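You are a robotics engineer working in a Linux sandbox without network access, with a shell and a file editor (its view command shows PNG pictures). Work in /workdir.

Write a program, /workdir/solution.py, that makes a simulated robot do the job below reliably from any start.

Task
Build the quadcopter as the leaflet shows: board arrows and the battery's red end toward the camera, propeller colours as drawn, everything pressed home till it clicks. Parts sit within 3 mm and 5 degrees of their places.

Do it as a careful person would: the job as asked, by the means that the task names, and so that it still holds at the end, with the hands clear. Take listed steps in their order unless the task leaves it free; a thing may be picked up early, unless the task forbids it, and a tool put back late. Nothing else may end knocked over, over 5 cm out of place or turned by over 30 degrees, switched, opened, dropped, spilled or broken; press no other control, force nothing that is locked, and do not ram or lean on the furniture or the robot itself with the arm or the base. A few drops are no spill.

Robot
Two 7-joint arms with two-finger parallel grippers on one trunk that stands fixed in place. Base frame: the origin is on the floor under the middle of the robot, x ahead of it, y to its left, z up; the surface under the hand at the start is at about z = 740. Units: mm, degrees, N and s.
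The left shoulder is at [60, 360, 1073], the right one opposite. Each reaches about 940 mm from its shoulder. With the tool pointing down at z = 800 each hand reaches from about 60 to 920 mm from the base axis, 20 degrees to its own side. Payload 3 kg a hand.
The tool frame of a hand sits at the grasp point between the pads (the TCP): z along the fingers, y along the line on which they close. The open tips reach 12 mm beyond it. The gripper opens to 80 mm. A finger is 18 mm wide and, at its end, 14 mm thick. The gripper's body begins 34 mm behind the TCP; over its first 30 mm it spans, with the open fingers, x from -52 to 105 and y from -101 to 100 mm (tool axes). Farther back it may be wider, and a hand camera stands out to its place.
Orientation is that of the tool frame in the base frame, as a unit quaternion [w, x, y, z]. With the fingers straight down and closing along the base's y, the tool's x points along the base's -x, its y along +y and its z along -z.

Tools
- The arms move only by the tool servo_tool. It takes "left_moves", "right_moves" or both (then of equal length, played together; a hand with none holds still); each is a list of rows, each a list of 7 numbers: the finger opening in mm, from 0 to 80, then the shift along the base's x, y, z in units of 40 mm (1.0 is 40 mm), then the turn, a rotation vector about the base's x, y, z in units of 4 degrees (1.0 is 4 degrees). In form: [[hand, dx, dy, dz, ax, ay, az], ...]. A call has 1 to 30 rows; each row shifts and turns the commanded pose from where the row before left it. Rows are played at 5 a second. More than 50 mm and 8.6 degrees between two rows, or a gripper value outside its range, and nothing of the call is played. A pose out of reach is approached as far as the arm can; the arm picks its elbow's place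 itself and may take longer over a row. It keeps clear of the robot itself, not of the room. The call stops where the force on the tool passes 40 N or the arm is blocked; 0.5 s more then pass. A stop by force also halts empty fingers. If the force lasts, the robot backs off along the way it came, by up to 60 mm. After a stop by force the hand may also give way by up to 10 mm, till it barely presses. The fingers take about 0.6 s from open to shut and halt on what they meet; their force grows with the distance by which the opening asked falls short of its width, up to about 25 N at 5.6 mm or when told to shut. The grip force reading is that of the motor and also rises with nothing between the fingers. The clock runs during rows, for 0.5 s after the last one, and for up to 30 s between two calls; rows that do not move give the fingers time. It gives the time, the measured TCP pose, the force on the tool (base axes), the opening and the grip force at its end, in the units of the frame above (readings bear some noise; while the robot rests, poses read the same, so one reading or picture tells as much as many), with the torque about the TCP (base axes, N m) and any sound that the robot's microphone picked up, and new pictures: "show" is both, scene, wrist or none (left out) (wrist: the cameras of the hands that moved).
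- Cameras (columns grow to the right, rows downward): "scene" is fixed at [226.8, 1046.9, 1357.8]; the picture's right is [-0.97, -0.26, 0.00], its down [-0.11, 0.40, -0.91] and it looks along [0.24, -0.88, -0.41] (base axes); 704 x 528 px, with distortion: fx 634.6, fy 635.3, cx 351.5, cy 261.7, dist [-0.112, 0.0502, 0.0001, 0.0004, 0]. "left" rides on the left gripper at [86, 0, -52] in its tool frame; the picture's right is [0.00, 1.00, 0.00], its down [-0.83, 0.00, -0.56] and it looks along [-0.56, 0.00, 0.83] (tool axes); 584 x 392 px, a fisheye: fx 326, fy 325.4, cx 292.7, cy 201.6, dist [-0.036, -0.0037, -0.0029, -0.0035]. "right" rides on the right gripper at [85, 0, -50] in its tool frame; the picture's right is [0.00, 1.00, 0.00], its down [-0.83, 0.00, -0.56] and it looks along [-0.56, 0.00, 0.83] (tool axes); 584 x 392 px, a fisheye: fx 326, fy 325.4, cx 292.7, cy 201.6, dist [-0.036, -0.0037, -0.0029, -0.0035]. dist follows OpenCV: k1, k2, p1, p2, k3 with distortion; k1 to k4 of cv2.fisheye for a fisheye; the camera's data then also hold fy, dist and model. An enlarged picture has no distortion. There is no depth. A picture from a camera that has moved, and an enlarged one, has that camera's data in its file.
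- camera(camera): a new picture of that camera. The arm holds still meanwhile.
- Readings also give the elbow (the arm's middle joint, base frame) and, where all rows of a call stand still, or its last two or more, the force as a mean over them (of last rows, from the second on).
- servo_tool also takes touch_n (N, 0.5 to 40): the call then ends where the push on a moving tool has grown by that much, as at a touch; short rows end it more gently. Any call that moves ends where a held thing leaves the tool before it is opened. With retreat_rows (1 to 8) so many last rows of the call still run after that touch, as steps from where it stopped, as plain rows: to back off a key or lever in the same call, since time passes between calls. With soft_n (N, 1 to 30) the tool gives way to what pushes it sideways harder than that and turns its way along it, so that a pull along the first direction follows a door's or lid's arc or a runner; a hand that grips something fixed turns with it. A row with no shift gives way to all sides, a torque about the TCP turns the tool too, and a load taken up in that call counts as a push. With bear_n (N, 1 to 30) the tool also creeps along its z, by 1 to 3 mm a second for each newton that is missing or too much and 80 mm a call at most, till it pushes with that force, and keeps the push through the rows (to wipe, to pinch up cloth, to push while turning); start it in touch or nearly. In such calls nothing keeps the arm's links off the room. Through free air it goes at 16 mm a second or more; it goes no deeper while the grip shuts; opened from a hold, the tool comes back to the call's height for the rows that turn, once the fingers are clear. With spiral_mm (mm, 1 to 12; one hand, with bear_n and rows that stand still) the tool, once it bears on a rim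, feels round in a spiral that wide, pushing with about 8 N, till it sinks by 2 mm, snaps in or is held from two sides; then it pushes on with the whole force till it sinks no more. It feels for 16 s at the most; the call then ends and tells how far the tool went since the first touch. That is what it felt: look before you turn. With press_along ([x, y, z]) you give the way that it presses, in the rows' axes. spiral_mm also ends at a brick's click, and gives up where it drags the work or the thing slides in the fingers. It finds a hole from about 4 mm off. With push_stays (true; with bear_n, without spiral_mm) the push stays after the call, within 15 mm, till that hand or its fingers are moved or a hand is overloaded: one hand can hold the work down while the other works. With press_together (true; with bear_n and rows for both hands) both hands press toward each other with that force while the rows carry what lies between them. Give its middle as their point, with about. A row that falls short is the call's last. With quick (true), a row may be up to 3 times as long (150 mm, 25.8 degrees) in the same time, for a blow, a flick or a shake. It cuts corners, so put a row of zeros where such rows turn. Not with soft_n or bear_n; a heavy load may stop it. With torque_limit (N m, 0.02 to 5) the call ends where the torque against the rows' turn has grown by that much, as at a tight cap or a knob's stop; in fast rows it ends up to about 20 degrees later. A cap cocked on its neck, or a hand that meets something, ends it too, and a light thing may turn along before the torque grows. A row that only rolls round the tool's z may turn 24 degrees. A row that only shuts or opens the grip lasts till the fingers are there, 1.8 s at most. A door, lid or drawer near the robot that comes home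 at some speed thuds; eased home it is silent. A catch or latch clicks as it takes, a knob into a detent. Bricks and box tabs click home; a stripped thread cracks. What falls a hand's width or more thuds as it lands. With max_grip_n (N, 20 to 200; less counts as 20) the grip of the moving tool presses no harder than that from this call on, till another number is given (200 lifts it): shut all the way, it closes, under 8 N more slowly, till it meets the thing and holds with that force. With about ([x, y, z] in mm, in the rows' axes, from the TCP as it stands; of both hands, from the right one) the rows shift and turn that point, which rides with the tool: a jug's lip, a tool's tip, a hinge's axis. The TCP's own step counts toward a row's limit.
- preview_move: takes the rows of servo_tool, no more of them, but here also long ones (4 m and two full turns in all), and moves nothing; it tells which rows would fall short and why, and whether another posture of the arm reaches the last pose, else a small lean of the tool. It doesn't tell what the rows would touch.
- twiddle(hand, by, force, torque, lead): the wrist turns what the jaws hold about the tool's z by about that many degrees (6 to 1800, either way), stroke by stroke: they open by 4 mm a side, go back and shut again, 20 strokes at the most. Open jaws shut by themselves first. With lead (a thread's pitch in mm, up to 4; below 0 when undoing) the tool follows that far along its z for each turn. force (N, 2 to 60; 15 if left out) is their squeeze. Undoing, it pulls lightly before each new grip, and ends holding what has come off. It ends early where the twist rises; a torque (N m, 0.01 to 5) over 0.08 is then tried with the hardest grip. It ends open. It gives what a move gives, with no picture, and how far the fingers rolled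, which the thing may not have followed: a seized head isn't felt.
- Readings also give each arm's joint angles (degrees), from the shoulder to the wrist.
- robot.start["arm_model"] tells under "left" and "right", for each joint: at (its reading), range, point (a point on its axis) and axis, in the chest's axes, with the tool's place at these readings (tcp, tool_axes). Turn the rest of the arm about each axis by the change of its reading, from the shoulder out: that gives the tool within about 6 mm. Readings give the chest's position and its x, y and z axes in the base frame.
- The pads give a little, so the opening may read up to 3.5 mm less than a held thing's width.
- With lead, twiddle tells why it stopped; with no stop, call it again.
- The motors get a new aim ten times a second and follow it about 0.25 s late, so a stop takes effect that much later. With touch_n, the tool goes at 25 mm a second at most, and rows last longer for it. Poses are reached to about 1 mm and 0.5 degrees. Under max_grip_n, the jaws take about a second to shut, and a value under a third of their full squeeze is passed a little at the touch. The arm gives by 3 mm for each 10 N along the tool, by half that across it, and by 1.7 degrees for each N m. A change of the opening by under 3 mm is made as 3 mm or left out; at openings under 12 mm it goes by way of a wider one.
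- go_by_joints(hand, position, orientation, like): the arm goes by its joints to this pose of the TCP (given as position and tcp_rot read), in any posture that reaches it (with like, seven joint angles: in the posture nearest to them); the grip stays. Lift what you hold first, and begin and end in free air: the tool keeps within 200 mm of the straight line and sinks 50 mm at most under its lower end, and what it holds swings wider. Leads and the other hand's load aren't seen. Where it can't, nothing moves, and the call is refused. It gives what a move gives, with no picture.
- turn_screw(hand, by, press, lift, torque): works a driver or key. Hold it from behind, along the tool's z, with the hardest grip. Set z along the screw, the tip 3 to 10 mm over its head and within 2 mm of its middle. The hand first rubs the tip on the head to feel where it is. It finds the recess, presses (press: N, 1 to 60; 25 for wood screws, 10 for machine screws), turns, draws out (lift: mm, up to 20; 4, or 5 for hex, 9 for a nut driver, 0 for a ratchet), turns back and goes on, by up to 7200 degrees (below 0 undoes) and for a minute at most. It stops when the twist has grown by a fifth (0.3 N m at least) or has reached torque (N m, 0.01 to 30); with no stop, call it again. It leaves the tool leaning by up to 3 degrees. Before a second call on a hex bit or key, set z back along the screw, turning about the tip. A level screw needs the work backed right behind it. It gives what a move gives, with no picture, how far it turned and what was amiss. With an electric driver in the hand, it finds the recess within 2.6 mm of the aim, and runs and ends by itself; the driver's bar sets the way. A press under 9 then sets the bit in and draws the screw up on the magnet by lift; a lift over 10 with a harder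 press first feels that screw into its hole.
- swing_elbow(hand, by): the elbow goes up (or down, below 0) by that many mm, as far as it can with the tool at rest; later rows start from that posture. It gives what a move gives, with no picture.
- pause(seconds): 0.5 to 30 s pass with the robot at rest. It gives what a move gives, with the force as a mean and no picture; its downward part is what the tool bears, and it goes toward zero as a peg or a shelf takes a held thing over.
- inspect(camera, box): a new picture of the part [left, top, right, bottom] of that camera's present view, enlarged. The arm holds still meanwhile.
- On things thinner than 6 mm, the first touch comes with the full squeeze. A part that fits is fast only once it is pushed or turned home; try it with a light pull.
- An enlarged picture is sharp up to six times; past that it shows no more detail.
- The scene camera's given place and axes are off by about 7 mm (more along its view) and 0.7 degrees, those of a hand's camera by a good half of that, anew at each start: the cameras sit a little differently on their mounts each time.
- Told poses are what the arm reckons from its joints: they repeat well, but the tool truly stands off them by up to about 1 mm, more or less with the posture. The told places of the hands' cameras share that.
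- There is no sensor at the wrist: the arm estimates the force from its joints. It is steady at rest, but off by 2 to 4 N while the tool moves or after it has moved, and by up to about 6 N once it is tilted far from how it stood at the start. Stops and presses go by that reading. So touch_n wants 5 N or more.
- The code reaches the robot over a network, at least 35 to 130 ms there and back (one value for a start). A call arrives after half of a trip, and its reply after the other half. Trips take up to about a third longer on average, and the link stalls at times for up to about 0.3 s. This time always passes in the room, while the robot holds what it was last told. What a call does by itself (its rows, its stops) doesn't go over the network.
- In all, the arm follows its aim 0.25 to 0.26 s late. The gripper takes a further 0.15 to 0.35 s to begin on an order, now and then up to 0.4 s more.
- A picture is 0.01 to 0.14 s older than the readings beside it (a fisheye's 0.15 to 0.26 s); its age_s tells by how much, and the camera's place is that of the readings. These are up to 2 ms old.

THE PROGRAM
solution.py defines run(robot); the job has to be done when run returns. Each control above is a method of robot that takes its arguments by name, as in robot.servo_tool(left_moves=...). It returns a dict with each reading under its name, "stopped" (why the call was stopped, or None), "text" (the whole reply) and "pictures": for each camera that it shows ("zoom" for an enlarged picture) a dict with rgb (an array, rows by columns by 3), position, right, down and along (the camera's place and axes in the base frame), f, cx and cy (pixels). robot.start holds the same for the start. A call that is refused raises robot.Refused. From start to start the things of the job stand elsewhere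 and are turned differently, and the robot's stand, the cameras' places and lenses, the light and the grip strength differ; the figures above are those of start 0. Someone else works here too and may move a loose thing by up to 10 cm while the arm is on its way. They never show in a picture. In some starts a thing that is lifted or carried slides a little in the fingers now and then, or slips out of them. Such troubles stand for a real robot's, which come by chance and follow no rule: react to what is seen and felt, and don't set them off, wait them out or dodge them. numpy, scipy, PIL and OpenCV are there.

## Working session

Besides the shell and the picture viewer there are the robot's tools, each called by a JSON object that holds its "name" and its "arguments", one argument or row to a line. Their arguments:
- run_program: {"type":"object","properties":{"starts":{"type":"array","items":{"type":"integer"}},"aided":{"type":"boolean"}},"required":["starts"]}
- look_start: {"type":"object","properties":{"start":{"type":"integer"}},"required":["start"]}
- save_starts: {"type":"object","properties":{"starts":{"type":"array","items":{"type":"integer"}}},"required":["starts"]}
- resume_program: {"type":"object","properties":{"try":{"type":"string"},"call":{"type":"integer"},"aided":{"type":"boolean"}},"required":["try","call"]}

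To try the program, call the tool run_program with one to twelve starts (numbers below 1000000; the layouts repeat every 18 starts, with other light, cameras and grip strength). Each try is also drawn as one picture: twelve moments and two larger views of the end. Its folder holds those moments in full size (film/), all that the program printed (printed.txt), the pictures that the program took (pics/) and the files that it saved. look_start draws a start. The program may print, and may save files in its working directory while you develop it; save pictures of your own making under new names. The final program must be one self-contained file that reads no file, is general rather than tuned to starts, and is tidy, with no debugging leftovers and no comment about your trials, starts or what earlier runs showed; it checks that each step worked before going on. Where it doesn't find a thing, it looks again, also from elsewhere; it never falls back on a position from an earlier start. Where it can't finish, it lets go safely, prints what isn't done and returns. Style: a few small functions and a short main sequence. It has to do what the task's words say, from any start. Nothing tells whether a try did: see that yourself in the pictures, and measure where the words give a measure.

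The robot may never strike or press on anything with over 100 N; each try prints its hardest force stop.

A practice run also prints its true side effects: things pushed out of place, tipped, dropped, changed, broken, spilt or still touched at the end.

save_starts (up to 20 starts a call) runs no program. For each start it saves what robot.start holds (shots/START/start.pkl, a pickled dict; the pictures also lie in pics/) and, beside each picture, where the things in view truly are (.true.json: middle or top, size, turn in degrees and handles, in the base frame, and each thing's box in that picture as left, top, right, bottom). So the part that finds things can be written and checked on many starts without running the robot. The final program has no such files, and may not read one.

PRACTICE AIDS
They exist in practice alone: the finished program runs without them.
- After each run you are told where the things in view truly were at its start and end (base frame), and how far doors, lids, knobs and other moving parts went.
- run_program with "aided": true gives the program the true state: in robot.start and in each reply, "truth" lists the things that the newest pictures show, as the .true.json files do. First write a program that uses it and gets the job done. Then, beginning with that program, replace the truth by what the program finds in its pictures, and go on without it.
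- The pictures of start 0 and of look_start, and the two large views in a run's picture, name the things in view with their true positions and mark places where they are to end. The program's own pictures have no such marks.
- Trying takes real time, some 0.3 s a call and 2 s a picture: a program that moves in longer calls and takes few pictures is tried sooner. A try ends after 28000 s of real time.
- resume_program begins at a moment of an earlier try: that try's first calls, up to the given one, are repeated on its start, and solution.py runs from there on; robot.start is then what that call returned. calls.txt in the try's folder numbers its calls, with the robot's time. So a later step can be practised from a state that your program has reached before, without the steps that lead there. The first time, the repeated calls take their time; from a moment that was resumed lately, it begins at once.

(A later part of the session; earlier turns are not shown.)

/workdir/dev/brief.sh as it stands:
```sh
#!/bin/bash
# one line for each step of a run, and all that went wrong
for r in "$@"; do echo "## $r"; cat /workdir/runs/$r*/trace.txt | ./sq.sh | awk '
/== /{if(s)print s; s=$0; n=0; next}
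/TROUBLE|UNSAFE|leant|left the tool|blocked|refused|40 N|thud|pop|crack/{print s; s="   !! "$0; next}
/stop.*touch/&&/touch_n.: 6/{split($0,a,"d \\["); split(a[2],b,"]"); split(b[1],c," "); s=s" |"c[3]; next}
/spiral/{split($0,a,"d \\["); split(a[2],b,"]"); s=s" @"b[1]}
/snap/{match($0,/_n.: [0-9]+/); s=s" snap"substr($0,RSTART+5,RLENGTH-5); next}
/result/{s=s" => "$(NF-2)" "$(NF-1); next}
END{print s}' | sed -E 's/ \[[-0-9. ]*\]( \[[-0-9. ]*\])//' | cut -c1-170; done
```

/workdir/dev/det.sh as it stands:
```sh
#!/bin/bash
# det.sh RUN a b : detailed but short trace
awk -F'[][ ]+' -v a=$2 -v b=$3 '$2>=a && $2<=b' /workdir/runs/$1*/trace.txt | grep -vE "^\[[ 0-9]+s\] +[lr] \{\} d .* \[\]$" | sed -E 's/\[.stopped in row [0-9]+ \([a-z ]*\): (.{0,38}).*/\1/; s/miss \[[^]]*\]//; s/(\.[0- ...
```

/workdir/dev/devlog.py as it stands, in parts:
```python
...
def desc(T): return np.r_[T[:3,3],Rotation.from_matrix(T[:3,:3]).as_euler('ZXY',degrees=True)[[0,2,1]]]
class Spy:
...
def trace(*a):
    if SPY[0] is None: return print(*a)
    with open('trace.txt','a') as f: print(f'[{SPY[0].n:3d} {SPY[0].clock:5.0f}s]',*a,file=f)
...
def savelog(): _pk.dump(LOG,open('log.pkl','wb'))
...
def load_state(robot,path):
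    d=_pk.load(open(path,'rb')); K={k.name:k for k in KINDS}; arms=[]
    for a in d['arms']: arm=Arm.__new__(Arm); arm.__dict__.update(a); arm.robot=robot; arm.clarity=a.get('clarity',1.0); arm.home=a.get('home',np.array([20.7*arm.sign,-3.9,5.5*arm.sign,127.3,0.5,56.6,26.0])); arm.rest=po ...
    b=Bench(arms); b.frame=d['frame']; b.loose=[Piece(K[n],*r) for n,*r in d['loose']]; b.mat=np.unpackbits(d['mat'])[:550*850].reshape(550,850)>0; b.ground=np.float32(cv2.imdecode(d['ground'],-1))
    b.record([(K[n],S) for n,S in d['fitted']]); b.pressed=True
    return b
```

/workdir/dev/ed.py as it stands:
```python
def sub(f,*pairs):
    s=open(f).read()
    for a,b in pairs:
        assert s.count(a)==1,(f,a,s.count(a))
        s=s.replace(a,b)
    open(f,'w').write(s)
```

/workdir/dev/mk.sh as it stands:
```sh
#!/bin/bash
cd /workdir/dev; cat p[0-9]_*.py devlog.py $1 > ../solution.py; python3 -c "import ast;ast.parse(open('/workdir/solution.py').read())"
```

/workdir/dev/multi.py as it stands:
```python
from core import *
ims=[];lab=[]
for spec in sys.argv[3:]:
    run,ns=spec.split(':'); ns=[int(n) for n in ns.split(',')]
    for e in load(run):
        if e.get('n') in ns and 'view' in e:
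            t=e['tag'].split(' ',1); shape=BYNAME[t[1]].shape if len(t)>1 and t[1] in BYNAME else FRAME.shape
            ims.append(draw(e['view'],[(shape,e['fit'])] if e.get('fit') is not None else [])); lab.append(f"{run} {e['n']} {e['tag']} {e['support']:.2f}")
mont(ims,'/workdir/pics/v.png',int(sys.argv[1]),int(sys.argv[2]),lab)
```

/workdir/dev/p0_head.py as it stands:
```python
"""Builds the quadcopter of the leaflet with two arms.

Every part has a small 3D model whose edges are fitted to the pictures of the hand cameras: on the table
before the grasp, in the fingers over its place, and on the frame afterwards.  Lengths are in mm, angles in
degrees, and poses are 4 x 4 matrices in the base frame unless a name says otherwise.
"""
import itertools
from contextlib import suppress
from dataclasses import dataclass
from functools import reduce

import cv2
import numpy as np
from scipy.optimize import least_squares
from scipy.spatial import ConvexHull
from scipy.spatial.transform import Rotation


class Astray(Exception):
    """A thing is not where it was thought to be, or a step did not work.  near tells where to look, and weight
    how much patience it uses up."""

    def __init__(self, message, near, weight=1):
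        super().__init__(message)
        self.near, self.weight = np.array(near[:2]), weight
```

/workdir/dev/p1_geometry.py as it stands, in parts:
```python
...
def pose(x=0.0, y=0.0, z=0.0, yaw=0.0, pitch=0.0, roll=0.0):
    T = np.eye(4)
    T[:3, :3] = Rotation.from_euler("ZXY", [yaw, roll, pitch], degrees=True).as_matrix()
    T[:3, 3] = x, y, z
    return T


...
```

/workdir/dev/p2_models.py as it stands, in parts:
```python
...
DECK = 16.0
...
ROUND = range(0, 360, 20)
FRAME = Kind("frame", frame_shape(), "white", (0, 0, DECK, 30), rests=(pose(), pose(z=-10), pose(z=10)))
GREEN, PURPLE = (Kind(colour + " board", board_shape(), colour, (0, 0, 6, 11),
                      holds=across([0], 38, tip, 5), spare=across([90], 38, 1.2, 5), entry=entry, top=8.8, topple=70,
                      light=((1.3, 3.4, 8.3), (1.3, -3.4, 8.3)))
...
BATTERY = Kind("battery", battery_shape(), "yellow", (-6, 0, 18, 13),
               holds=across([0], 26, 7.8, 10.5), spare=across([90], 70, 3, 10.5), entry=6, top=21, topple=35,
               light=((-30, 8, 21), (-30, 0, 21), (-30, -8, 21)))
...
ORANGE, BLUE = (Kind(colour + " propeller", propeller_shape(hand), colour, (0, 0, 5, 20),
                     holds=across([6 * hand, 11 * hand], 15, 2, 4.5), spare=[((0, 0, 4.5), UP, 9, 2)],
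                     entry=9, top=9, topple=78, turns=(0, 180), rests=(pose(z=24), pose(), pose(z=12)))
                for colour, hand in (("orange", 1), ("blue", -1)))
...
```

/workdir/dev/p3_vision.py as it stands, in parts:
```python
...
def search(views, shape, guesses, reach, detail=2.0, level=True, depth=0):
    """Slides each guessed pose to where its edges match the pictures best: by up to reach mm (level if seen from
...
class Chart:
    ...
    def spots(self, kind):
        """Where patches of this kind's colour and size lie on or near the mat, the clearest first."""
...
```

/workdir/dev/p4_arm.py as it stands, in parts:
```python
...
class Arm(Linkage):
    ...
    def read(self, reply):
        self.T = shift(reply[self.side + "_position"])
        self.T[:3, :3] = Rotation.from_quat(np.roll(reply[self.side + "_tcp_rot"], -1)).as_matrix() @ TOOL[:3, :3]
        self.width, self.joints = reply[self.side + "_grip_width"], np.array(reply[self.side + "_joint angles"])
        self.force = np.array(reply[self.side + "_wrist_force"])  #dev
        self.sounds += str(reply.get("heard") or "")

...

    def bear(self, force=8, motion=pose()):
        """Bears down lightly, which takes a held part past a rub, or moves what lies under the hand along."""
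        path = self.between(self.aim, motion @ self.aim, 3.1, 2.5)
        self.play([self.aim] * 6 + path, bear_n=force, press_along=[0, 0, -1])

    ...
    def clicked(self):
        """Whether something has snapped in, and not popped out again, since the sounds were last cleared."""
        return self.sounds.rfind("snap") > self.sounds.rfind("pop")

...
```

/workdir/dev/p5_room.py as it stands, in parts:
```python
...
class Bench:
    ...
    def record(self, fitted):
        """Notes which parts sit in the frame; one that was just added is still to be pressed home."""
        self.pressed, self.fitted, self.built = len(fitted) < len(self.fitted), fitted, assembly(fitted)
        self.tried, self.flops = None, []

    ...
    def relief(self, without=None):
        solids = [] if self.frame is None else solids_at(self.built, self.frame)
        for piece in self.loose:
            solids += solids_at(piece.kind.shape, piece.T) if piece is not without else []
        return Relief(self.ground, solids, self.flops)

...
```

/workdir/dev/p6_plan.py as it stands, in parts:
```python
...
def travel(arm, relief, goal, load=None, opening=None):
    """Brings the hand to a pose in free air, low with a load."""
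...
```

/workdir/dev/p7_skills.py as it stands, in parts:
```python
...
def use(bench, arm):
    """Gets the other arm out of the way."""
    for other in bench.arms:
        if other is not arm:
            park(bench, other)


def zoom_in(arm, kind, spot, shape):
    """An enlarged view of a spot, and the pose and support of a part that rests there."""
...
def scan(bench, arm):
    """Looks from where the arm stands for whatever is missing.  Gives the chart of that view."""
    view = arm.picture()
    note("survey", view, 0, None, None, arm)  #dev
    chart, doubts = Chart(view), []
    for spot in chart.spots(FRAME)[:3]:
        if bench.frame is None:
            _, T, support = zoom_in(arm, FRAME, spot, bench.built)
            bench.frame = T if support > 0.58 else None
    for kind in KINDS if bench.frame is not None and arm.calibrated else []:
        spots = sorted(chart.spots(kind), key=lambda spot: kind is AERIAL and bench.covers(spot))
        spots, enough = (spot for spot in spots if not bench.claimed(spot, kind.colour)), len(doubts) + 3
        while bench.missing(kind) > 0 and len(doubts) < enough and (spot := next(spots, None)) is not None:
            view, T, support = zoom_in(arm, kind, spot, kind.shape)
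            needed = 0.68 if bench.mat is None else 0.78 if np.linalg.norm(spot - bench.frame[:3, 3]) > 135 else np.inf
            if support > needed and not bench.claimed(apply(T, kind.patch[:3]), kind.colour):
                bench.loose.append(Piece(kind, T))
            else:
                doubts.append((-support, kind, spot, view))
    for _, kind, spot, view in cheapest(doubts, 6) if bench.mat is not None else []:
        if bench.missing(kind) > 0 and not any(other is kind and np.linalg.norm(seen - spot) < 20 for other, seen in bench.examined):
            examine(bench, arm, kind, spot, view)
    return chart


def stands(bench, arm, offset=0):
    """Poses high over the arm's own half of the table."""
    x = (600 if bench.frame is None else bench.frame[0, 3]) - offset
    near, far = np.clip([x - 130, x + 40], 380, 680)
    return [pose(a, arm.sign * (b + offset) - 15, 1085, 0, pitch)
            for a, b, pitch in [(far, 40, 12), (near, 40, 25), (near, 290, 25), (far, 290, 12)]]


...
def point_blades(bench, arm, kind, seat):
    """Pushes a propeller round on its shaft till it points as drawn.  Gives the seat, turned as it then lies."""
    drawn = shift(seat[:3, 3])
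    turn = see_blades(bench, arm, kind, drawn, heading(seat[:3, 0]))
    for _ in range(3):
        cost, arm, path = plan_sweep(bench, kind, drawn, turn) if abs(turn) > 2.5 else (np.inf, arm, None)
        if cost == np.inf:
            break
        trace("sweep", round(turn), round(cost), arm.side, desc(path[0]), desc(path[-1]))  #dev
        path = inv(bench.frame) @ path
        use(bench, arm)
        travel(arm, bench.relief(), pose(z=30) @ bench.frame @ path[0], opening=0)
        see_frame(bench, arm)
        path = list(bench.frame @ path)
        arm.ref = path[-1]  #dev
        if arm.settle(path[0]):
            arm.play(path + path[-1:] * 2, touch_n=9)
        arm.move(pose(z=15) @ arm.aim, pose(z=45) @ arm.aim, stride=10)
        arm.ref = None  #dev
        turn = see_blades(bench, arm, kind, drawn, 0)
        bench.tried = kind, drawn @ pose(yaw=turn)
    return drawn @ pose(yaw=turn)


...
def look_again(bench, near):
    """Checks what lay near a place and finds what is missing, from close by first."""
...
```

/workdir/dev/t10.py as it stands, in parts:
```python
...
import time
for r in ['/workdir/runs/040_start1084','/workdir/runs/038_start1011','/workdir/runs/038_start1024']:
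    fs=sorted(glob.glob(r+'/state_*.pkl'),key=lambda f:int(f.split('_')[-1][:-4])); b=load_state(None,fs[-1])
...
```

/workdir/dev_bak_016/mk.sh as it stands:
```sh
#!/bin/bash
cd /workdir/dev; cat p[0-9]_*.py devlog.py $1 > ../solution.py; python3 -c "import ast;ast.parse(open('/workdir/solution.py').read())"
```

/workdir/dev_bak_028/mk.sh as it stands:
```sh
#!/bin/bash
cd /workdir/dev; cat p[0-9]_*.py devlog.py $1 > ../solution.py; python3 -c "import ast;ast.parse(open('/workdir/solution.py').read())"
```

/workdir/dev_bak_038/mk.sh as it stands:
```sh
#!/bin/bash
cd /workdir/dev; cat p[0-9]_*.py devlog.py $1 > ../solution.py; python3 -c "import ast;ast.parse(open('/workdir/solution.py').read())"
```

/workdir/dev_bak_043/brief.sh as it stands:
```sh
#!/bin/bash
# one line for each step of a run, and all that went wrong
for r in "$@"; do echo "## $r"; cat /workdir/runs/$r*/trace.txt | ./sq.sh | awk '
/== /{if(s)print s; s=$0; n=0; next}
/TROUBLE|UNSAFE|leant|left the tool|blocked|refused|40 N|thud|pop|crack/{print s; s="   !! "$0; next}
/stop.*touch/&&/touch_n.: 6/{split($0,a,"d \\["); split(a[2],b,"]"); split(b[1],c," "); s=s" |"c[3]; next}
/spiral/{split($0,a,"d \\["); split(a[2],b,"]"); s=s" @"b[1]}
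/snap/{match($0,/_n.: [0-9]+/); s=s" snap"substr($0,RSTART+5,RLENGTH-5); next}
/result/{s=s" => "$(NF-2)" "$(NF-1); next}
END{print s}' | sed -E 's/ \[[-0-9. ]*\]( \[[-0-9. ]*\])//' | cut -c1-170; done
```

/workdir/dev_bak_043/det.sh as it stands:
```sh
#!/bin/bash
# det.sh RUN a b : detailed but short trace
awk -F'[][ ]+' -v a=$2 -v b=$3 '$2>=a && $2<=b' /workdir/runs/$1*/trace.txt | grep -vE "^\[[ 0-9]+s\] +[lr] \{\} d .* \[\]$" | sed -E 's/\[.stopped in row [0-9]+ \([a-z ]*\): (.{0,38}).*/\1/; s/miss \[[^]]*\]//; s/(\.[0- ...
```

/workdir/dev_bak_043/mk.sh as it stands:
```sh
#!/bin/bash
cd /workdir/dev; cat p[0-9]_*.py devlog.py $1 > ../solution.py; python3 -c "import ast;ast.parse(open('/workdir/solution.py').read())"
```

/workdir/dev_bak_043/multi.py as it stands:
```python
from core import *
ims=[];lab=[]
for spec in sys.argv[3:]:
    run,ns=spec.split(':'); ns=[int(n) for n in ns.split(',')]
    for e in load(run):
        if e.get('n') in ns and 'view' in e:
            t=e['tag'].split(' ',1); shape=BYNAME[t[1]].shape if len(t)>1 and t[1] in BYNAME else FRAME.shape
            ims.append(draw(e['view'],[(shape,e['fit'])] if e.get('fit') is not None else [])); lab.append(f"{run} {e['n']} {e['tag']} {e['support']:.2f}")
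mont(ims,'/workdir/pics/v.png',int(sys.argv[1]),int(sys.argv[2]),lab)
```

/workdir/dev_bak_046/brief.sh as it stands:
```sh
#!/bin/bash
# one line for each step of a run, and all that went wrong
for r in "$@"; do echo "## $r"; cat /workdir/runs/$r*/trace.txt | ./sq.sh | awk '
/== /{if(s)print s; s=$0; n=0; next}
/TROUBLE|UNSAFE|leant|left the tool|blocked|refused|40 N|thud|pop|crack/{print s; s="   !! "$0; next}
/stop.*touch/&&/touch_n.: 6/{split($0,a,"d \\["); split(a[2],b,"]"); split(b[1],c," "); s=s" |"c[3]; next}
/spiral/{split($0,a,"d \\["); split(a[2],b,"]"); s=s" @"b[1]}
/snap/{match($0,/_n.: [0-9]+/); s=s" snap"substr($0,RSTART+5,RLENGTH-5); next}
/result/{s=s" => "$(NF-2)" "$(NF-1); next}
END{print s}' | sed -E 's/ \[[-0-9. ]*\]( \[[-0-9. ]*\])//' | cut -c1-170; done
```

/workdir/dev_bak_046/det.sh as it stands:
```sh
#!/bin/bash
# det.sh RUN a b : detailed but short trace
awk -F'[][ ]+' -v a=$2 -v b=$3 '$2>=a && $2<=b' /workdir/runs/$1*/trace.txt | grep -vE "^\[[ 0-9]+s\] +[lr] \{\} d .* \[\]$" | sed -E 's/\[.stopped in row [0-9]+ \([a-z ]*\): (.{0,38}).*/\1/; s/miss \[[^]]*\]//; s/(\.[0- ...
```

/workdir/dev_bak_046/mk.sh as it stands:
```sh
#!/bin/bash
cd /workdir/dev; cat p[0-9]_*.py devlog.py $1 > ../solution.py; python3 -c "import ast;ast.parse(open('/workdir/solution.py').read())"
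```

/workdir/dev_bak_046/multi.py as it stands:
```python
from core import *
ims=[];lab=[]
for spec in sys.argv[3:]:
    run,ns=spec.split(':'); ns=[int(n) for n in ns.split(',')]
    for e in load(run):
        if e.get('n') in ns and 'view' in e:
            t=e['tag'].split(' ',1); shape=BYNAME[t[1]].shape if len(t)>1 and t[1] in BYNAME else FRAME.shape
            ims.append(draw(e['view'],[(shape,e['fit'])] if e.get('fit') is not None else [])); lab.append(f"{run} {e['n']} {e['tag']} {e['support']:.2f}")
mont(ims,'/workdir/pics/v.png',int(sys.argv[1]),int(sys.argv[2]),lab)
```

View /workdir/pics/v.png

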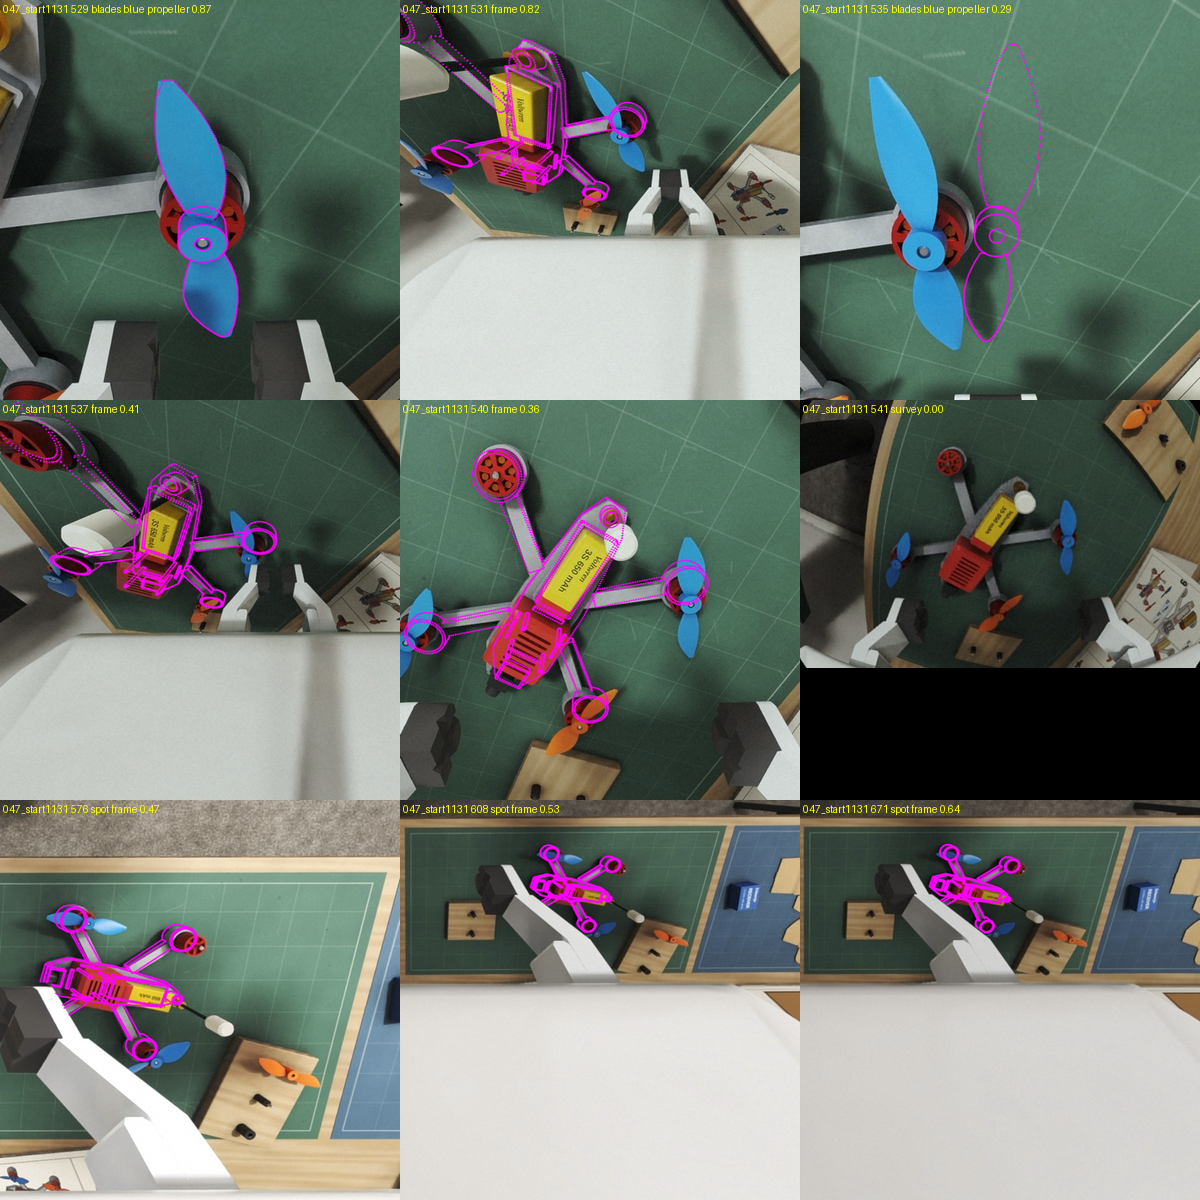

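```bash
cd /workdir/dev; cat > snapstat.py <<'E'
import re,glob,sys
import numpy as np
rows=[]
for f in sorted(glob.glob('/workdir/runs/0[34]*/trace.txt')):
    kind=None; prev=None
    for l in open(f):
        m=re.search(r'\] == (?:relay |right |drag )?([a-z ]+?) [0-9]',l)
        if m: kind=m.group(1)
        m=re.search(r"\] +([lr]) (\{.*?\}) d \[(.*?)\] miss \[.*?\] F \[(.*?)\]",l)
        if m:
            d=np.array(m.group(3).split(),float); F=np.array(m.group(4).split(),float)
            if "'bear_n'" in m.group(2) and prev is not None and kind and 'propeller' in kind:
                n=int(re.search(r"bear_n': (\d+)",m.group(2)).group(1))
                rows.append((f.split('/')[3],n,'spiral' in m.group(2),prev[0][2],prev[1][2],d[2],F[2],'snap' in l,prev[2]))
            prev=(d,F,m.group(2))
for n in (6,7,8,15,23):
    r=[x for x in rows if x[1]==n]
    print(n,len(r),'snapped',sum(x[7] for x in r))
r=sorted([x for x in rows if x[1]==8],key=lambda x:x[4])
print(' '.join(f"[{x[3]:.1f} {x[4]:.1f}>{x[5]:.1f}{'S' if x[7] else ''}]" for x in r))
r=sorted([x for x in rows if x[1]==15],key=lambda x:x[4])
print(' '.join(f"{x[4]:.0f}{'S' if x[7] else ''}" for x in r))
E
python3 snapstat.py; grep -c "\] sweep" /workdir/runs/04[4-7]*/trace.txt | tr '\n' ' ' | sed 's#/workdir/runs/##g; s#/trace.txt##g'
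```

```text
6 29 snapped 0
7 72 snapped 0
8 112 snapped 2
15 162 snapped 85
23 77 snapped 77
[7.2 -2.3>-0.2S] [8.8 -1.9>8.6] [6.8 -1.7>1.2] [8.2 -1.7>7.1] [6.8 -1.7>1.4] [6.8 -1.5>1.4] [6.8 -1.4>6.6] [7.1 -1.4>1.0] [7.5 -1.1>1.1] [8.1 -1.1>8.0] [7.1 -1.1>6.7] [8.4 -1.0>8.5] [6.5 -0.8>6.4] [9.0 -0.8>8.9] [6.2 -0.7>1.2] [7.8 -0.7>1.3] [7.3 -0.7>7.2] [7.0 -0.7>6.3] [7.0 -0.6>7.0] [6.9 -0.6>6.7] [7.9 -0.6>1.0] [7.4 -0.6>7.4] [7.7 -0.6>7.2] [6.7 -0.6>1.4] [6.8 -0.5>1.0] [8.1 -0.5>8.0] [7.0 -0.5>2.6] [7.7 -0.5>0.7S] [8.5 -0.4>8.4] [8.2 -0.4>8.1] [8.4 -0.4>8.2] [2.3 -0.4>1.7] [7.9 -0.3>7.6] [7.2 -0.2>1.5] [6.6 -0.2>1.0] [6.8 -0.2>3.1] [8.5 -0.2>8.1] [7.4 -0.2>7.2] [7.1 -0.2>6.8] [6.9 -0.2>6.4] [6.2 -0.2>0.9] [10.1 -0.2>10.0] [8.1 -0.2>7.9] [6.5 -0.2>6.5] [8.0 -0.1>7.9] [8.2 -0.1>8.0] [7.7 -0.1>1.3] [7.9 -0.1>1.2] [7.3 0.0>6.9] [8.1 0.0>7.8] [7.6 0.1>7.3] [6.1 0.1>0.8] [7.2 0.1>0.9] [7.1 0.2>6.7] [6.3 0.2>0.8] [8.2 0.4>8.2] [6.5 0.4>1.0] [8.1 0.4>6.7] [6.9 0.5>1.0] [7.8 0.5>7.7] [6.7 0.5>0.9] [7.3 0.5>1.2] [7.0 0.6>1.3] [7.6 0.6>7.2] [7.7 0.6>6.9] [7.3 0.6>7.1] [8.8 0.6>8.6] [6.0 0.7>0.3] [7.8 0.8>7.1] [7.6 0.8>1.1] [7.4 0.8>7.2] [7.7 0.9>7.6] [6.8 1.0>2.5] [6.8 1.0>1.6] [6.7 1.0>3.1] [7.2 1.1>7.0] [8.4 1.1>8.3] [7.2 1.1>1.2] [8.6 1.1>8.5] [9.4 1.2>9.3] [7.4 1.2>7.3] [8.6 1.2>8.6] [7.6 1.3>7.3] [6.7 1.3>1.2] [6.8 1.4>6.7] [8.2 1.4>7.8] [7.6 1.4>6.7] [8.7 1.5>8.6] [7.4 1.5>6.9] [7.3 1.5>0.8] [8.0 1.6>7.9] [8.8 1.6>8.7] [8.5 1.9>8.4] [8.8 2.0>8.8] [7.2 2.0>6.3] [7.6 2.0>5.0] [6.5 2.1>1.6] [8.0 2.2>7.9] [7.4 2.2>1.6] [8.4 2.2>8.4] [7.5 2.3>7.4] [7.2 2.3>6.8] [6.6 2.4>1.3] [2.1 2.4>1.7] [8.8 2.5>8.1] [6.9 2.6>1.1] [7.8 2.7>6.8] [8.4 2.7>8.4] [7.5 2.8>1.6] [8.2 2.8>8.2] [7.3 2.8>7.2] [8.8 3.9>8.8]
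-3S -2S -1S -1S -1S -0S -0S -0S -0S -0S -0S 0 0S 0S 0S 0S 0S 0S 0S 0 1S 1 1S 1S 1S 1S 1S 1S 1S 1S 1 1S 1 1 1S 1 1 1S 1 1S 1S 1S 1S 1 1 1 1 1S 2 2 2S 2 2S 2 2 2 2 2 2S 2 2 2 2S 2 2S 2S 2S 2 2 2 2 2S 2S 2 2S 2S 2S 2S 2S 2 2 2 2S 2 2 3S 3 3 3S 3 3S 3S 3S 3S 3 3S 3S 3S 3 3S 3S 3 3 3S 3 3S 3S 3S 3S 3 4S 4 4 4 4S 4S 4 4 4 4S 4 4S 4S 4S 4S 4S 4S 4S 4S 4 5S 5 5S 5S 5 5 5 5 5 5S 5 5 5S 5S 5 5S 5 5 5 5 5 5 5 5 6 6 6 6 6 6 6 6
044_start1097:2 045_start1101:2 045_start1105:2 045_start1114:7 045_start1115:2 046_start1102:3 046_start1107:4 046_start1108:2 046_start1110:2 047_start1116:2 047_start1117:4 047_start1118:2 047_start1121:2 047_start1122:4 047_start1124:2 047_start1127:2 047_start1129:2 047_start1130:4 047_start1131:2 
```

```bash
cd /workdir/dev; ./brief.sh 047_start1130 047_start1117 | grep -B1 -A2 '!!'; grep -h "40 N" /workdir/runs/047*/trace.txt | cut -c1-170; cat res.sh
```

```text
[355 526s] == aerial 108 left
   !! [361 538s] TROUBLE something is in the way of the fingers [837.5 187.1]
[366 545s] == aerial 111 left
   !! [373 557s] TROUBLE something is in the way of the fingers [838.8 187.6]
[378 562s] == relay aerial 171 left lean 14 14 |
[392 591s] == aerial 78 left
--
[158 251s] == battery 17 right
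   !! [168 270s] r {} d F [0.8 -1 0.3] w 0.0 ['stop 9 the held thing left the tool
   !! [168 270s] TROUBLE the hand was stopped on its way [654.1 108.6]
[174 275s] == battery 7 right |6.3 @-1.3 2.1 1.3 |2.6 snap23 => True 0
[212 348s] == canopy 15 right |2.7 snap23 => True 0
[ 89   128s]     r {} d [ 0.68  0.07 -0.37] miss [ 0.08 -0.21 -0.9 ] F [-0.6 -0.2 -0.5] w 8.3 ['stopped in row 2 (right hand): the force on the tool passed its limit at 4
[210   344s]     l {} d [0.01 0.32 0.42] miss [ 0.2  -0.11 -0.9 ] F [-0.4 -1.5  3.8] w 8.8 ['stopped in row 2 (left hand): the force on the tool passed its limit at 40 N 
#!/bin/bash
# res.sh RUN CALL [patience] [parts]: build a solution that goes on from a saved state
cat > e11.py <<F


class Enough(BaseException): pass
_advance=advance
def run(robot):
    global advance
    robot=Spy(robot); robot.n=$2; b=load_state(robot,'/workdir/runs/$1/state_$2.pkl'); goal=len(b.fitted)+${4:-99}
    for step in STEPS: step[:]=[p for p in step if any(k is p[0] for k in [k for k,_ in b.fitted]+[q.kind for q in b.loose])]
    def advance(bench):
        if len(bench.fitted)>=goal: raise Enough()
        _advance(bench)
    try:
        with suppress(Enough): build(b,${3:-1})
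        finish(b)
    finally: savelog()
F
./mk.sh e11.py
```

```bash
cd /workdir/dev; ./det.sh 047_start1130 355 400; ./det.sh 047_start1116 84 92;  ./det.sh 047_start1122 204 213; python3 multi.py 3 400 047_start1130:357,365,368,377,380,385
```

```text
[355] frame 0.8 [0.1 0.4 0.2 0. -0.0 -0.0]
[355] result motor clicked True 0 0
[355] == aerial 108 left [837.8 186.9 766.9 177.4 27. 0.6] [717.0 -59.5 822.1 -68.8 -43.9 -0.0]
[357] piece aerial 0.7 [0.4 -0.1 0.2 -0.6 0.0 0.0]
[361] l {'touch_n': 9} d F [1.2 0.3 0.7] w 28.5 the force on the tool changed by as mu
[361] TROUBLE something is in the way of the fingers [837.5 187.1]
[364] piece blue propeller 0.8 [-0.4 0.2 0.2 -0.2 0.1 0.0]
[366] spot aerial 0.7 [896.8 184.3 743.4 177.3 70.8 0.2]
[366] == aerial 111 left [838.7 187.1 766.4 -2.6 -12. -0.2] [715.8 -63.2 821.0 -168.8 58.8 -0.0]
[368] piece aerial 0.7 [0.5 -0.5 -0.3 -0.0 0.0 -0.0]
[372] l {'touch_n': 9} d F [-0.9 -1.3 8.3] w 29.4
[373] l {'touch_n': 9} d F [-1.2 1.2 2.4] w 29.4 the force on the tool changed by as mu
[373] TROUBLE something is in the way of the fingers [838.8 187.6]
[376] piece blue propeller 0.8 [0.0 -0.3 0.0 0.0 0.0 -0.0]
[378] spot aerial 0.8 [897.1 184.3 743.5 177.2 70.9 0.3 ]
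[378] == relay aerial 171 left [884.7 184.9 756.4 177.2 21. 0.3 ] [620.9 140.7 755.4 -92.7 21. 0.3 ] lean 14 14
[380] piece aerial 0.8 [0.7 -0.6 0.2 -0.2 -0.0 0.0]
[387] took 9.0 10.0
[389] load aerial 0.8 [-0.3 -0.0 -0.1 0. 0.1 -0.4]
[390] l {'touch_n': 6} d F [1. -1.7 1.9] w 9.0 the force on the tool changed by as mu
[392] == aerial 78 left [618.7 93.9 766.7 -92.7 33. 0.3 ] [717.0 -59.5 822.4 -68.8 -37.8 -0.0]
[394] piece aerial 0.8 [-3.8 0.5 -4.2 -0.3 14.1 -0.2]
[394] == aerial 132 right [619.6 96.2 756.6 -92.5 27. -0.1] [720.6 -68.8 821.4 111.1 -58.1 0.0]
[397] piece aerial 0.9 [0.3 1.0 0.8 0.0 0.1 -0. ]
[84] frame 0.8 [0.3 -0.0 0.0 -0.0 -0.0 0.0]
[86] r {'touch_n': 6} d [0.3 -0.0 -0.3] F [0. 0.3 0.3] w 8.3
[87] r {'bear_n': 15} d [0.5 -0.0 -0.4] F [-1. 0.2 15.6] w 8.3
[88] r {'bear_n': 23} d [0.4 -0.0 -0.4] F [1.5 0.5 23. ] w 8.3
[89] r {} d [0.6 0.0 -0.3] F [-0.6 -0.2 -0.5] w 8.3 the force on the tool passed its limit
[91] frame 0.8 [-0.1 -0.2 -0.2 0. -0.0 0.0]
[91] result green board clicked False 0 0
[92] seat green board 0.9 [-0.2 -0.3 0.2 0. -0.1 -0.0]
[92] == purple board 27 right [610.0 -399.1 755.2 17.2 12. -0.0] [575.2 -57.5 781.1 -83.9 11.9 0.0]
[205] frame 0.8 [0.2 0.0 0.2 -0.0 -0.0 0.0]
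[207] l {'touch_n': 6} d [0.2 0.1 1.3] F [0.2 -1. 2.7] w 8.7 the force on the tool changed by as mu
[208] l {'bear_n': 15} d [0.2 0.2 0.9] F [0.1 -1.5 15.3] w 8.7
[209] l {'bear_n': 23} d [0.1 0.5 0.3] F [0.6 -1.3 22.4] w 8.7 ['heard: snap']
[210] l {} d [0.0 0.3 0.4] F [-0.4 -1.5 3.8] w 8.8 the force on the tool passed its limit
[212] frame 0.8 [-0.1 -0.0 -0.0 0.0 -0. -0. ]
[212] result battery clicked True 0 0
[212] == canopy 34 right [388.8 -328.2 761.3 -28.4 12. -0.0] [548.4 -17.7 778.1 90.7 11.9 -0.1]
[213] walk left 13 9 5 [480.4 238.9 1017.7 -38.1 -0.1 0.0] [68.7 -24.1 -51.3 142.9 -22.9 54.6 -4.4] [19.1 -15.0 -3.0 143.6 -0.9 51.2 -21.3]
```

View /workdir/pics/v.png

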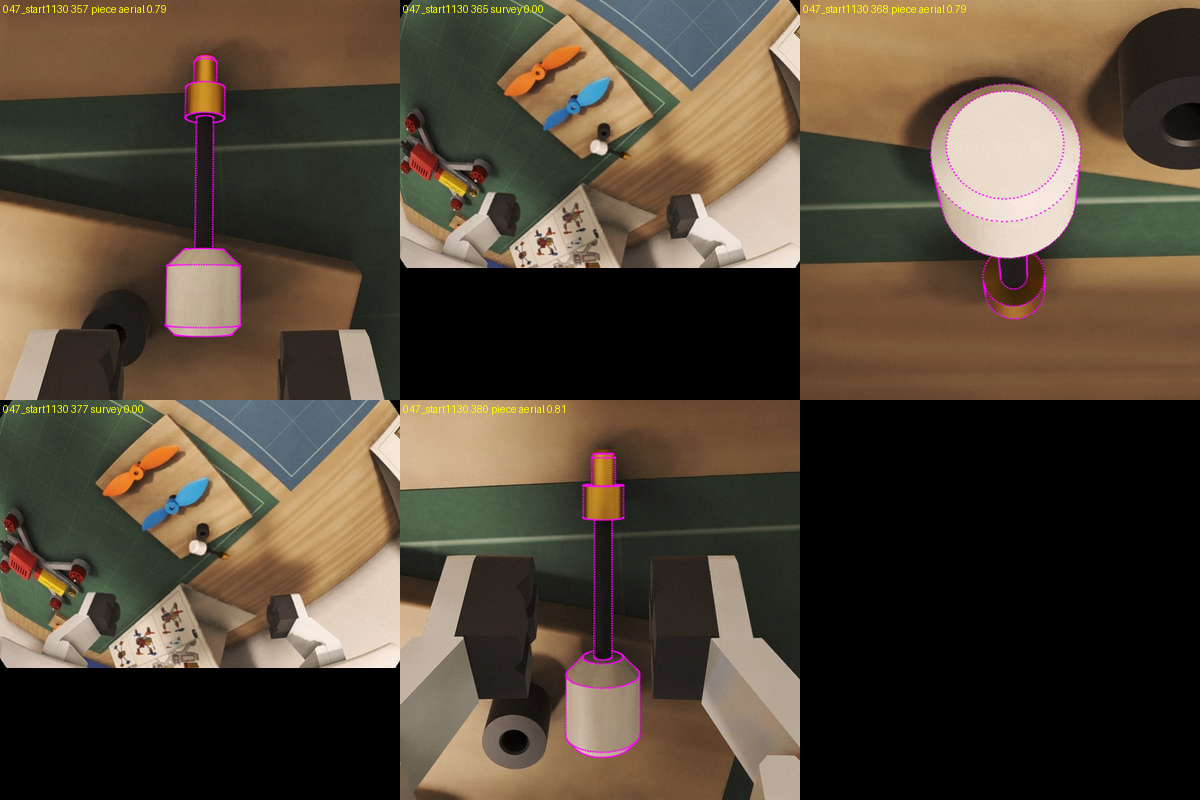

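```bash
cd /workdir/runs; for f in 03[0-9]*/trace.txt 04*/trace.txt; do grep -B1 "limit at 40 N" $f | grep -v '^--' | sed -E "s/miss \[[^]]*\]//; s/\['stopped in (row [0-9]+).*/\1/; s/  +/ /g; s/(\.[0-9])[0-9]/\1/g" | paste - - | sed "s#^#${f%%/*} #" | cut -c1-230; done; cat 04*/trace.txt | grep -c "'bear_n': 23"; cat 04*/trace.txt | grep -c "'bear_n': 15"; grep -h -A1 "'bear_n': 23" 047_start1124/trace.txt | cut -c1-150 | head -12
```

```text
036_start37 [905 1679s] r {'touch_n': 6} d [0.6 0.8 0.0] F [0.7 1.5 2.5] w 0.0 ["stopped in row 16 (right hand): the force on the tool changed by as much as was asked; the commanded pose now lies on the row's line, as far along as
036_start43 [124 240s] l {'bear_n': 30} d [ 0.3 -0.1 0.5] F [-1.1 2. 32.4] w 9.7 []	[125 241s] l {} d [0.5 0.2 0.6] F [-0.9 0.2 2.1] w 9.7 row 2
036_start44 [106 168s] l {'bear_n': 30} d [-0.0 -0.1 0.2] F [-0.1 1.3 32.2] w 9.6 []	[107 169s] l {} d [-0.1 0.1 0.3] F [-0.3 0.9 0.9] w 9.6 row 2
038_start1015 [100 149s] l {'bear_n': 30} d [ 0.1 -1.0 0.8] F [ 0.7 1.6 29.7] w 9.5 []	[101 150s] l {} d [ 0.0 -0.8 1.0] F [-0.6 -0.7 1. ] w 9.5 row 2
038_start1015 [820 1611s] load aerial 0.9 [ 0.0 -0.1 -0.0 -0.1 -0.1 -0.0]	[822 1615s] r {} d F [ 1. 0.2 -1.2] w 29.4 row 1
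040_start1080 [121 187s] r {'bear_n': 15} d [-0.3 0.3 2.6 ] F [-1.5 -0.6 14.7] w 8.1 []	[122 188s] r {'bear_n': 23} d [-0.9 -0.0 1.8 ] F [-0.2 -0.3 3.3] w 8.3 ['heard: snap', 'stopped in row 3 (right hand): the force on the tool p
046_start1110 [496 984s] l {'touch_n': 6} d [-0.1 -0. -0.2] F [1.1 1.4 6.3] w 0.0 []	[497 988s] l {'bear_n': 6} d [ -6.4 -24.1 0.2] F [3. 2. 2.4] w 5.7 row 17
047_start1116 [ 88 128s] r {'bear_n': 23} d [ 0.4 -0.0 -0.4] F [ 1.5 0.5 23. ] w 8.3 []	[ 89 128s] r {} d [ 0.6 0.0 -0.3] F [-0.6 -0.2 -0.5] w 8.3 row 2
047_start1122 [209 343s] l {'bear_n': 23} d [0.1 0.5 0.3] F [ 0.6 -1.3 22.4] w 8.7 ['heard: snap']	[210 344s] l {} d [0.0 0.3 0.4] F [-0.4 -1.5 3.8] w 8.8 row 2
209
377
[ 92   136s]     l {'bear_n': 23} d [-0.07 -0.39  0.32] miss [ 1.56 -1.98  8.61] F [ 0.2 -1.2 23.9] w 9.5 []
[ 93   137s]     l {} d [-0.47 -0.09  0.42] miss [-0.21  0.46 -0.9 ] F [-0.7 -0.3  0.8] w 9.9 []
--
[248   367s]     r {'bear_n': 23} d [-0.78  0.21  0.36] miss [2.72 0.32 7.7 ] F [ 1.   2.2 22.7] w 9.5 ['heard: snap']
[249   368s]     r {} d [-0.88 -0.09  0.36] miss [-0.24 -0.22 -1.  ] F [-2.3 -1.1  5.6] w 9.5 []
--
[344   504s]     r {'bear_n': 23} d [ 0.14 -0.01  0.33] miss [ 1.78 -1.64  7.6 ] F [ 0.1 -0.1 22. ] w 9.2 ['heard: snap']
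[345   505s]     r {} d [0.24 0.09 0.83] miss [ 0.12 -0.07 -0.5 ] F [-1.2 -0.3  0.9] w 9.2 []
--
[475   713s]     l {'bear_n': 23} d [ 0.18 -0.07 -0.61] miss [-1.34  2.24  7.61] F [-0.4  0.2 25.3] w 9.5 ['heard: snap']
[476   715s]     l {} d [ 0.28  0.03 -0.31] miss [-0.14 -0.01 -0.7 ] F [ 0.  -0.2  1.3] w 9.5 []
```

```bash
cd /workdir/dev; python3 - <<'E'
from ed import sub
sub('p0_head.py',("from dataclasses import dataclass","from dataclasses import dataclass, replace"))
sub('p2_models.py',('''rests=(pose(), pose(z=-10), pose(z=10)))
''','''rests=(pose(), pose(z=-10), pose(z=10)))
LADEN = replace(FRAME, colour="yellow", patch=(-45.5, 0, DECK + 18, 13))      # the frame, told by the battery in it
'''))
sub('p4_arm.py',("def bear(self, force=8,","def bear(self, force=7,"))
sub('p7_skills.py',('''    for spot in chart.spots(FRAME)[:3]:
        if bench.frame is None:
            _, T, support = zoom_in(arm, FRAME, spot, bench.built)
''','''    mark = LADEN if any(kind is BATTERY for kind, _ in bench.fitted) else FRAME
    for spot in chart.spots(mark)[:3]:
        if bench.frame is None:
            _, T, support = zoom_in(arm, mark, spot, bench.built)
'''),
('''    """Pushes a propeller round on its shaft till it points as drawn.  Gives the seat, turned as it then lies."""''',
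 '''    """Pushes a propeller round on its shaft till it points as drawn, unless it has already clicked fast.
    Gives the seat, turned as it then lies."""'''),
('''    for _ in range(3):
        cost, arm, path = plan_sweep''','''    for _ in range(0 if bench.clicked() else 3):
        cost, arm, path = plan_sweep'''))
E
cat > e14.py <<'F'


def run(robot):
    robot=Spy(robot); robot.n=540; b=load_state(robot,'/workdir/runs/047_start1131/state_502.pkl')
    for a in b.arms: a.read(robot.start); a.aim=a.T; a.opening=a.width; a.strained=False
    p=[p for p in b.loose if p.kind is BLUE][0]; b.loose.remove(p)
    b.record(b.fitted+[(BLUE,pose(-75,82,DECK+20.6))]); b.pressed=True
    try:
        look_again(b,np.array([649.4,34.4])); print('frame',desc(b.frame))
        for arm in b.arms:
            for stand in stands(b,arm):
                use(b,arm); travel(arm,b.relief(),stand,opening=80); keep=b.frame; b.frame=None; t=_time.process_time(); scan(b,arm)
                print(arm.side,stand[:2,3],None if b.frame is None else desc(b.frame),round(_time.process_time()-t)); b.frame=keep
    finally: savelog()
F
./mk.sh e14.py; grep -n "^54[01] " /workdir/runs/047_start1131/calls.txt
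```

```text
540:540 820.8 s inspect
541:541 827.1 s camera
```

{"name": "resume_program", "arguments": {
  "try": "047_start1131",
  "call": 539
}}

```text
start 1131: the program ran to its end; ended at 938 s after 33 calls; force stops 0; side effects: none; picture: runs/048_start1131/film.png
truly, at the start (base frame, mm): quadcopter frame middle [652.0, 39.0, 760.0], turned -97.0 degrees; green motor board middle [837.0, -188.0, 745.0], turned 47.0 degrees; purple flight board middle [514.0, -181.0, 745.0], turned -88.0 degrees; black camera middle [684.0, -310.0, 751.0], turned -27.0 degrees; yellow flight battery middle [613.0, 232.0, 750.0], turned 42.0 degrees; red canopy middle [536.0, -364.0, 755.0], turned 104.0 degrees; white aerial middle [636.0, 288.0, 747.0], turned -110.0 degrees; quadcopter motor middle [494.0, -239.0, 754.0], turned -115.0 degrees; quadcopter motor middle [834.0, 92.0, 754.0], turned 76.0 degrees; quadcopter motor middle [498.0, 49.0, 754.0], turned -138.0 degrees; quadcopter motor middle [500.0, 133.0, 754.0], turned -18.0 degrees; orange propeller middle [689.0, -205.0, 768.0], turned -86.0 degrees; orange propeller middle [749.0, 285.0, 768.0], turned -110.0 degrees; blue propeller middle [744.0, -205.0, 768.0], turned -87.0 degrees; blue propeller middle [802.0, 271.0, 768.0], turned -107.0 degrees; short peg board middle [717.0, -205.0, 755.0], turned -90.0 degrees
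truly, at the end (base frame, mm): quadcopter frame middle [624.0, 28.0, 760.0], turned -102.0 degrees; black camera middle [606.0, -55.0, 767.0], turned -102.0 degrees; yellow flight battery middle [632.0, 63.0, 767.0], turned -102.0 degrees; red canopy middle [617.0, -5.0, 772.0], turned -102.0 degrees; white aerial middle [643.0, 113.0, 793.0], turned 100.0 degrees; quadcopter motor middle [687.0, -66.0, 771.0], turned -116.0 degrees; quadcopter motor middle [720.0, 80.0, 771.0], turned 43.0 degrees; quadcopter motor middle [527.0, -31.0, 771.0], turned -148.0 degrees; quadcopter motor middle [559.0, 115.0, 771.0], turned -28.0 degrees; orange propeller middle [687.0, -66.0, 781.0], turned -103.0 degrees; orange propeller middle [749.0, 285.0, 768.0], turned -110.0 degrees; blue propeller middle [527.0, -31.0, 781.0], turned -102.0 degrees; blue propeller middle [720.0, 80.0, 781.0], turned -64.0 degrees; short peg board middle [715.0, -205.0, 755.0], turned -90.0 degrees; ring binder middle [990.0, -545.0, 899.0], turned -90.0 degrees; blue receiver box middle [649.0, 471.0, 748.0], turned 8.0 degrees
frame [ 623.2    23.95  740.09 -102.43   -0.01   -0.18]
left [663.2  25. ] [ 623.22   24.    740.19 -102.33    0.03   -0.2 ] 7
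left [493.2  25. ] [ 623.09   24.06  740.29 -102.35   -0.02   -0.05] 7
left [493.2 275. ] [ 622.94   24.    740.08 -102.35   -0.03    0.  ] 6
left [663.2 275. ] [ 623.26   23.89  740.26 -102.41   -0.03   -0.1 ] 18
right [663.2 -55. ] [ 621.67   25.01  740.33 -102.46   -0.01   -0.27] 6
right [493.2 -55. ] [ 621.     24.27  740.14 -102.44   -0.12   -0.13] 6
right [ 493.2 -305. ] [ 621.38   23.1   740.   -102.42   -0.22   -0.08] 7
right [ 663.2 -305. ] [ 621.49   24.6   740.12 -102.44    0.01   -0.1 ] 6
```

```bash
cd /workdir/dev; cat > e14.py <<'F'


def run(robot):
    robot=Spy(robot); robot.n=172; b=load_state(robot,'/workdir/runs/047_start1131/state_172.pkl')
    try:
        print(desc(b.frame))
        for arm in b.arms:
            for stand in stands(b,arm):
                use(b,arm); travel(arm,b.relief(),stand,opening=80); keep=b.frame; b.frame=None; t=_time.process_time(); scan(b,arm)
                print(arm.side,stand[:2,3],None if b.frame is None else desc(b.frame),round(_time.process_time()-t)); b.frame=keep
    finally: savelog()
F
./mk.sh e14.py
```

```text
(no output)
```

{"name": "resume_program", "arguments": {
  "try": "047_start1131",
  "call": 172
}}

```text
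start 1131: the program ran to its end; ended at 375 s after 34 calls; force stops 0; side effects: none; picture: runs/049_start1131/film.png
truly, at the start (base frame, mm): quadcopter frame middle [652.0, 39.0, 760.0], turned -97.0 degrees; green motor board middle [837.0, -188.0, 745.0], turned 47.0 degrees; purple flight board middle [514.0, -181.0, 745.0], turned -88.0 degrees; black camera middle [684.0, -310.0, 751.0], turned -27.0 degrees; yellow flight battery middle [613.0, 232.0, 750.0], turned 42.0 degrees; red canopy middle [536.0, -364.0, 755.0], turned 104.0 degrees; white aerial middle [636.0, 288.0, 747.0], turned -110.0 degrees; quadcopter motor middle [494.0, -239.0, 754.0], turned -115.0 degrees; quadcopter motor middle [834.0, 92.0, 754.0], turned 76.0 degrees; quadcopter motor middle [498.0, 49.0, 754.0], turned -138.0 degrees; quadcopter motor middle [500.0, 133.0, 754.0], turned -18.0 degrees; orange propeller middle [689.0, -205.0, 768.0], turned -86.0 degrees; orange propeller middle [749.0, 285.0, 768.0], turned -110.0 degrees; blue propeller middle [744.0, -205.0, 768.0], turned -87.0 degrees; blue propeller middle [802.0, 271.0, 768.0], turned -107.0 degrees; short peg board middle [717.0, -205.0, 755.0], turned -90.0 degrees
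truly, at the end (base frame, mm): quadcopter frame middle [652.0, 40.0, 760.0], turned -98.0 degrees; green motor board middle [648.0, 6.0, 761.0], turned -98.0 degrees; purple flight board middle [648.0, 6.0, 771.0], turned -98.0 degrees; black camera middle [641.0, -45.0, 767.0], turned -98.0 degrees; yellow flight battery middle [613.0, 232.0, 750.0], turned 42.0 degrees; red canopy middle [536.0, -364.0, 755.0], turned 104.0 degrees; white aerial middle [636.0, 288.0, 747.0], turned -110.0 degrees; quadcopter motor middle [494.0, -239.0, 754.0], turned -115.0 degrees; quadcopter motor middle [834.0, 92.0, 754.0], turned 76.0 degrees; quadcopter motor middle [498.0, 49.0, 754.0], turned -138.0 degrees; quadcopter motor middle [500.0, 133.0, 754.0], turned -18.0 degrees; orange propeller middle [689.0, -205.0, 768.0], turned -86.0 degrees; orange propeller middle [749.0, 285.0, 768.0], turned -110.0 degrees; blue propeller middle [744.0, -205.0, 768.0], turned -87.0 degrees; blue propeller middle [802.0, 271.0, 768.0], turned -107.0 degrees; short peg board middle [717.0, -205.0, 755.0], turned -90.0 degrees
[650.59  36.12 739.95 -98.05  -0.02   0.05]
left [680.  25.] [651.71  35.44 740.69 -97.85   0.02   0.02] 10
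left [520.59  25.  ] [651.37  35.49 740.4  -97.83   0.01  -0.03] 10
left [520.59 275.  ] None 8
left [680. 275.] [651.49  35.6  740.23 -97.84   0.09  -0.  ] 16
right [680. -55.] [649.93  36.05 740.74 -98.03  -0.02   0.09] 10
right [520.59 -55.  ] [649.48  35.85 740.05 -97.91  -0.02  -0.03] 10
right [ 520.59 -305.  ] [649.82  34.87 740.05 -97.94  -0.16  -0.02] 2
right [ 680. -305.] [650.41  35.87 740.36 -97.92  -0.04  -0.02] 18
```

```bash
cd /workdir/dev; grep -n -A8 "def leaflet" e*.py old/* 2>/dev/null | cut -c1-200 | head -50; ls /workdir/runs | awk -F_ '{print $1}' | uniq -c | awk '{printf "%s:%s ",$2,$1}'; echo; ls /workdir/runs/*/leaf* 2>/dev/null | head -30; ls /workdir/pics | head -80 | tr '\n' ' '
```

```text
e10.py:3:def leaflet(robot): pass
e10.py-4-final_run=run
e10.py-5-def run(robot):
e10.py-6-    try: final_run(Spy(robot))
e10.py-7-    finally: savelog(); print('cpu',round(_time.process_time()))
--
e12.py:34:def leaflet(robot): pass
e12.py-35-def run(robot):
e12.py-36-    try: final_run(Spy(robot))
e12.py-37-    finally: savelog(); print('cpu',round(_time.process_time()))
002:1 003:1 004:1 005:1 006:1 007:1 008:1 009:1 010:1 011:2 012:4 013:1 014:1 015:1 016:1 017:3 018:1 019:1 020:4 021:1 023:1 024:5 025:1 026:1 027:6 028:5 029:1 030:1 031:1 032:1 033:1 034:1 035:1 036:3 037:1 038:10 039:1 040:10 041:1 042:1 043:1 044:1 045:4 046:4 047:10 048:1 049:1 
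leaf.png m0.png m1.png m2.png v.png v1.png v2.png 
```

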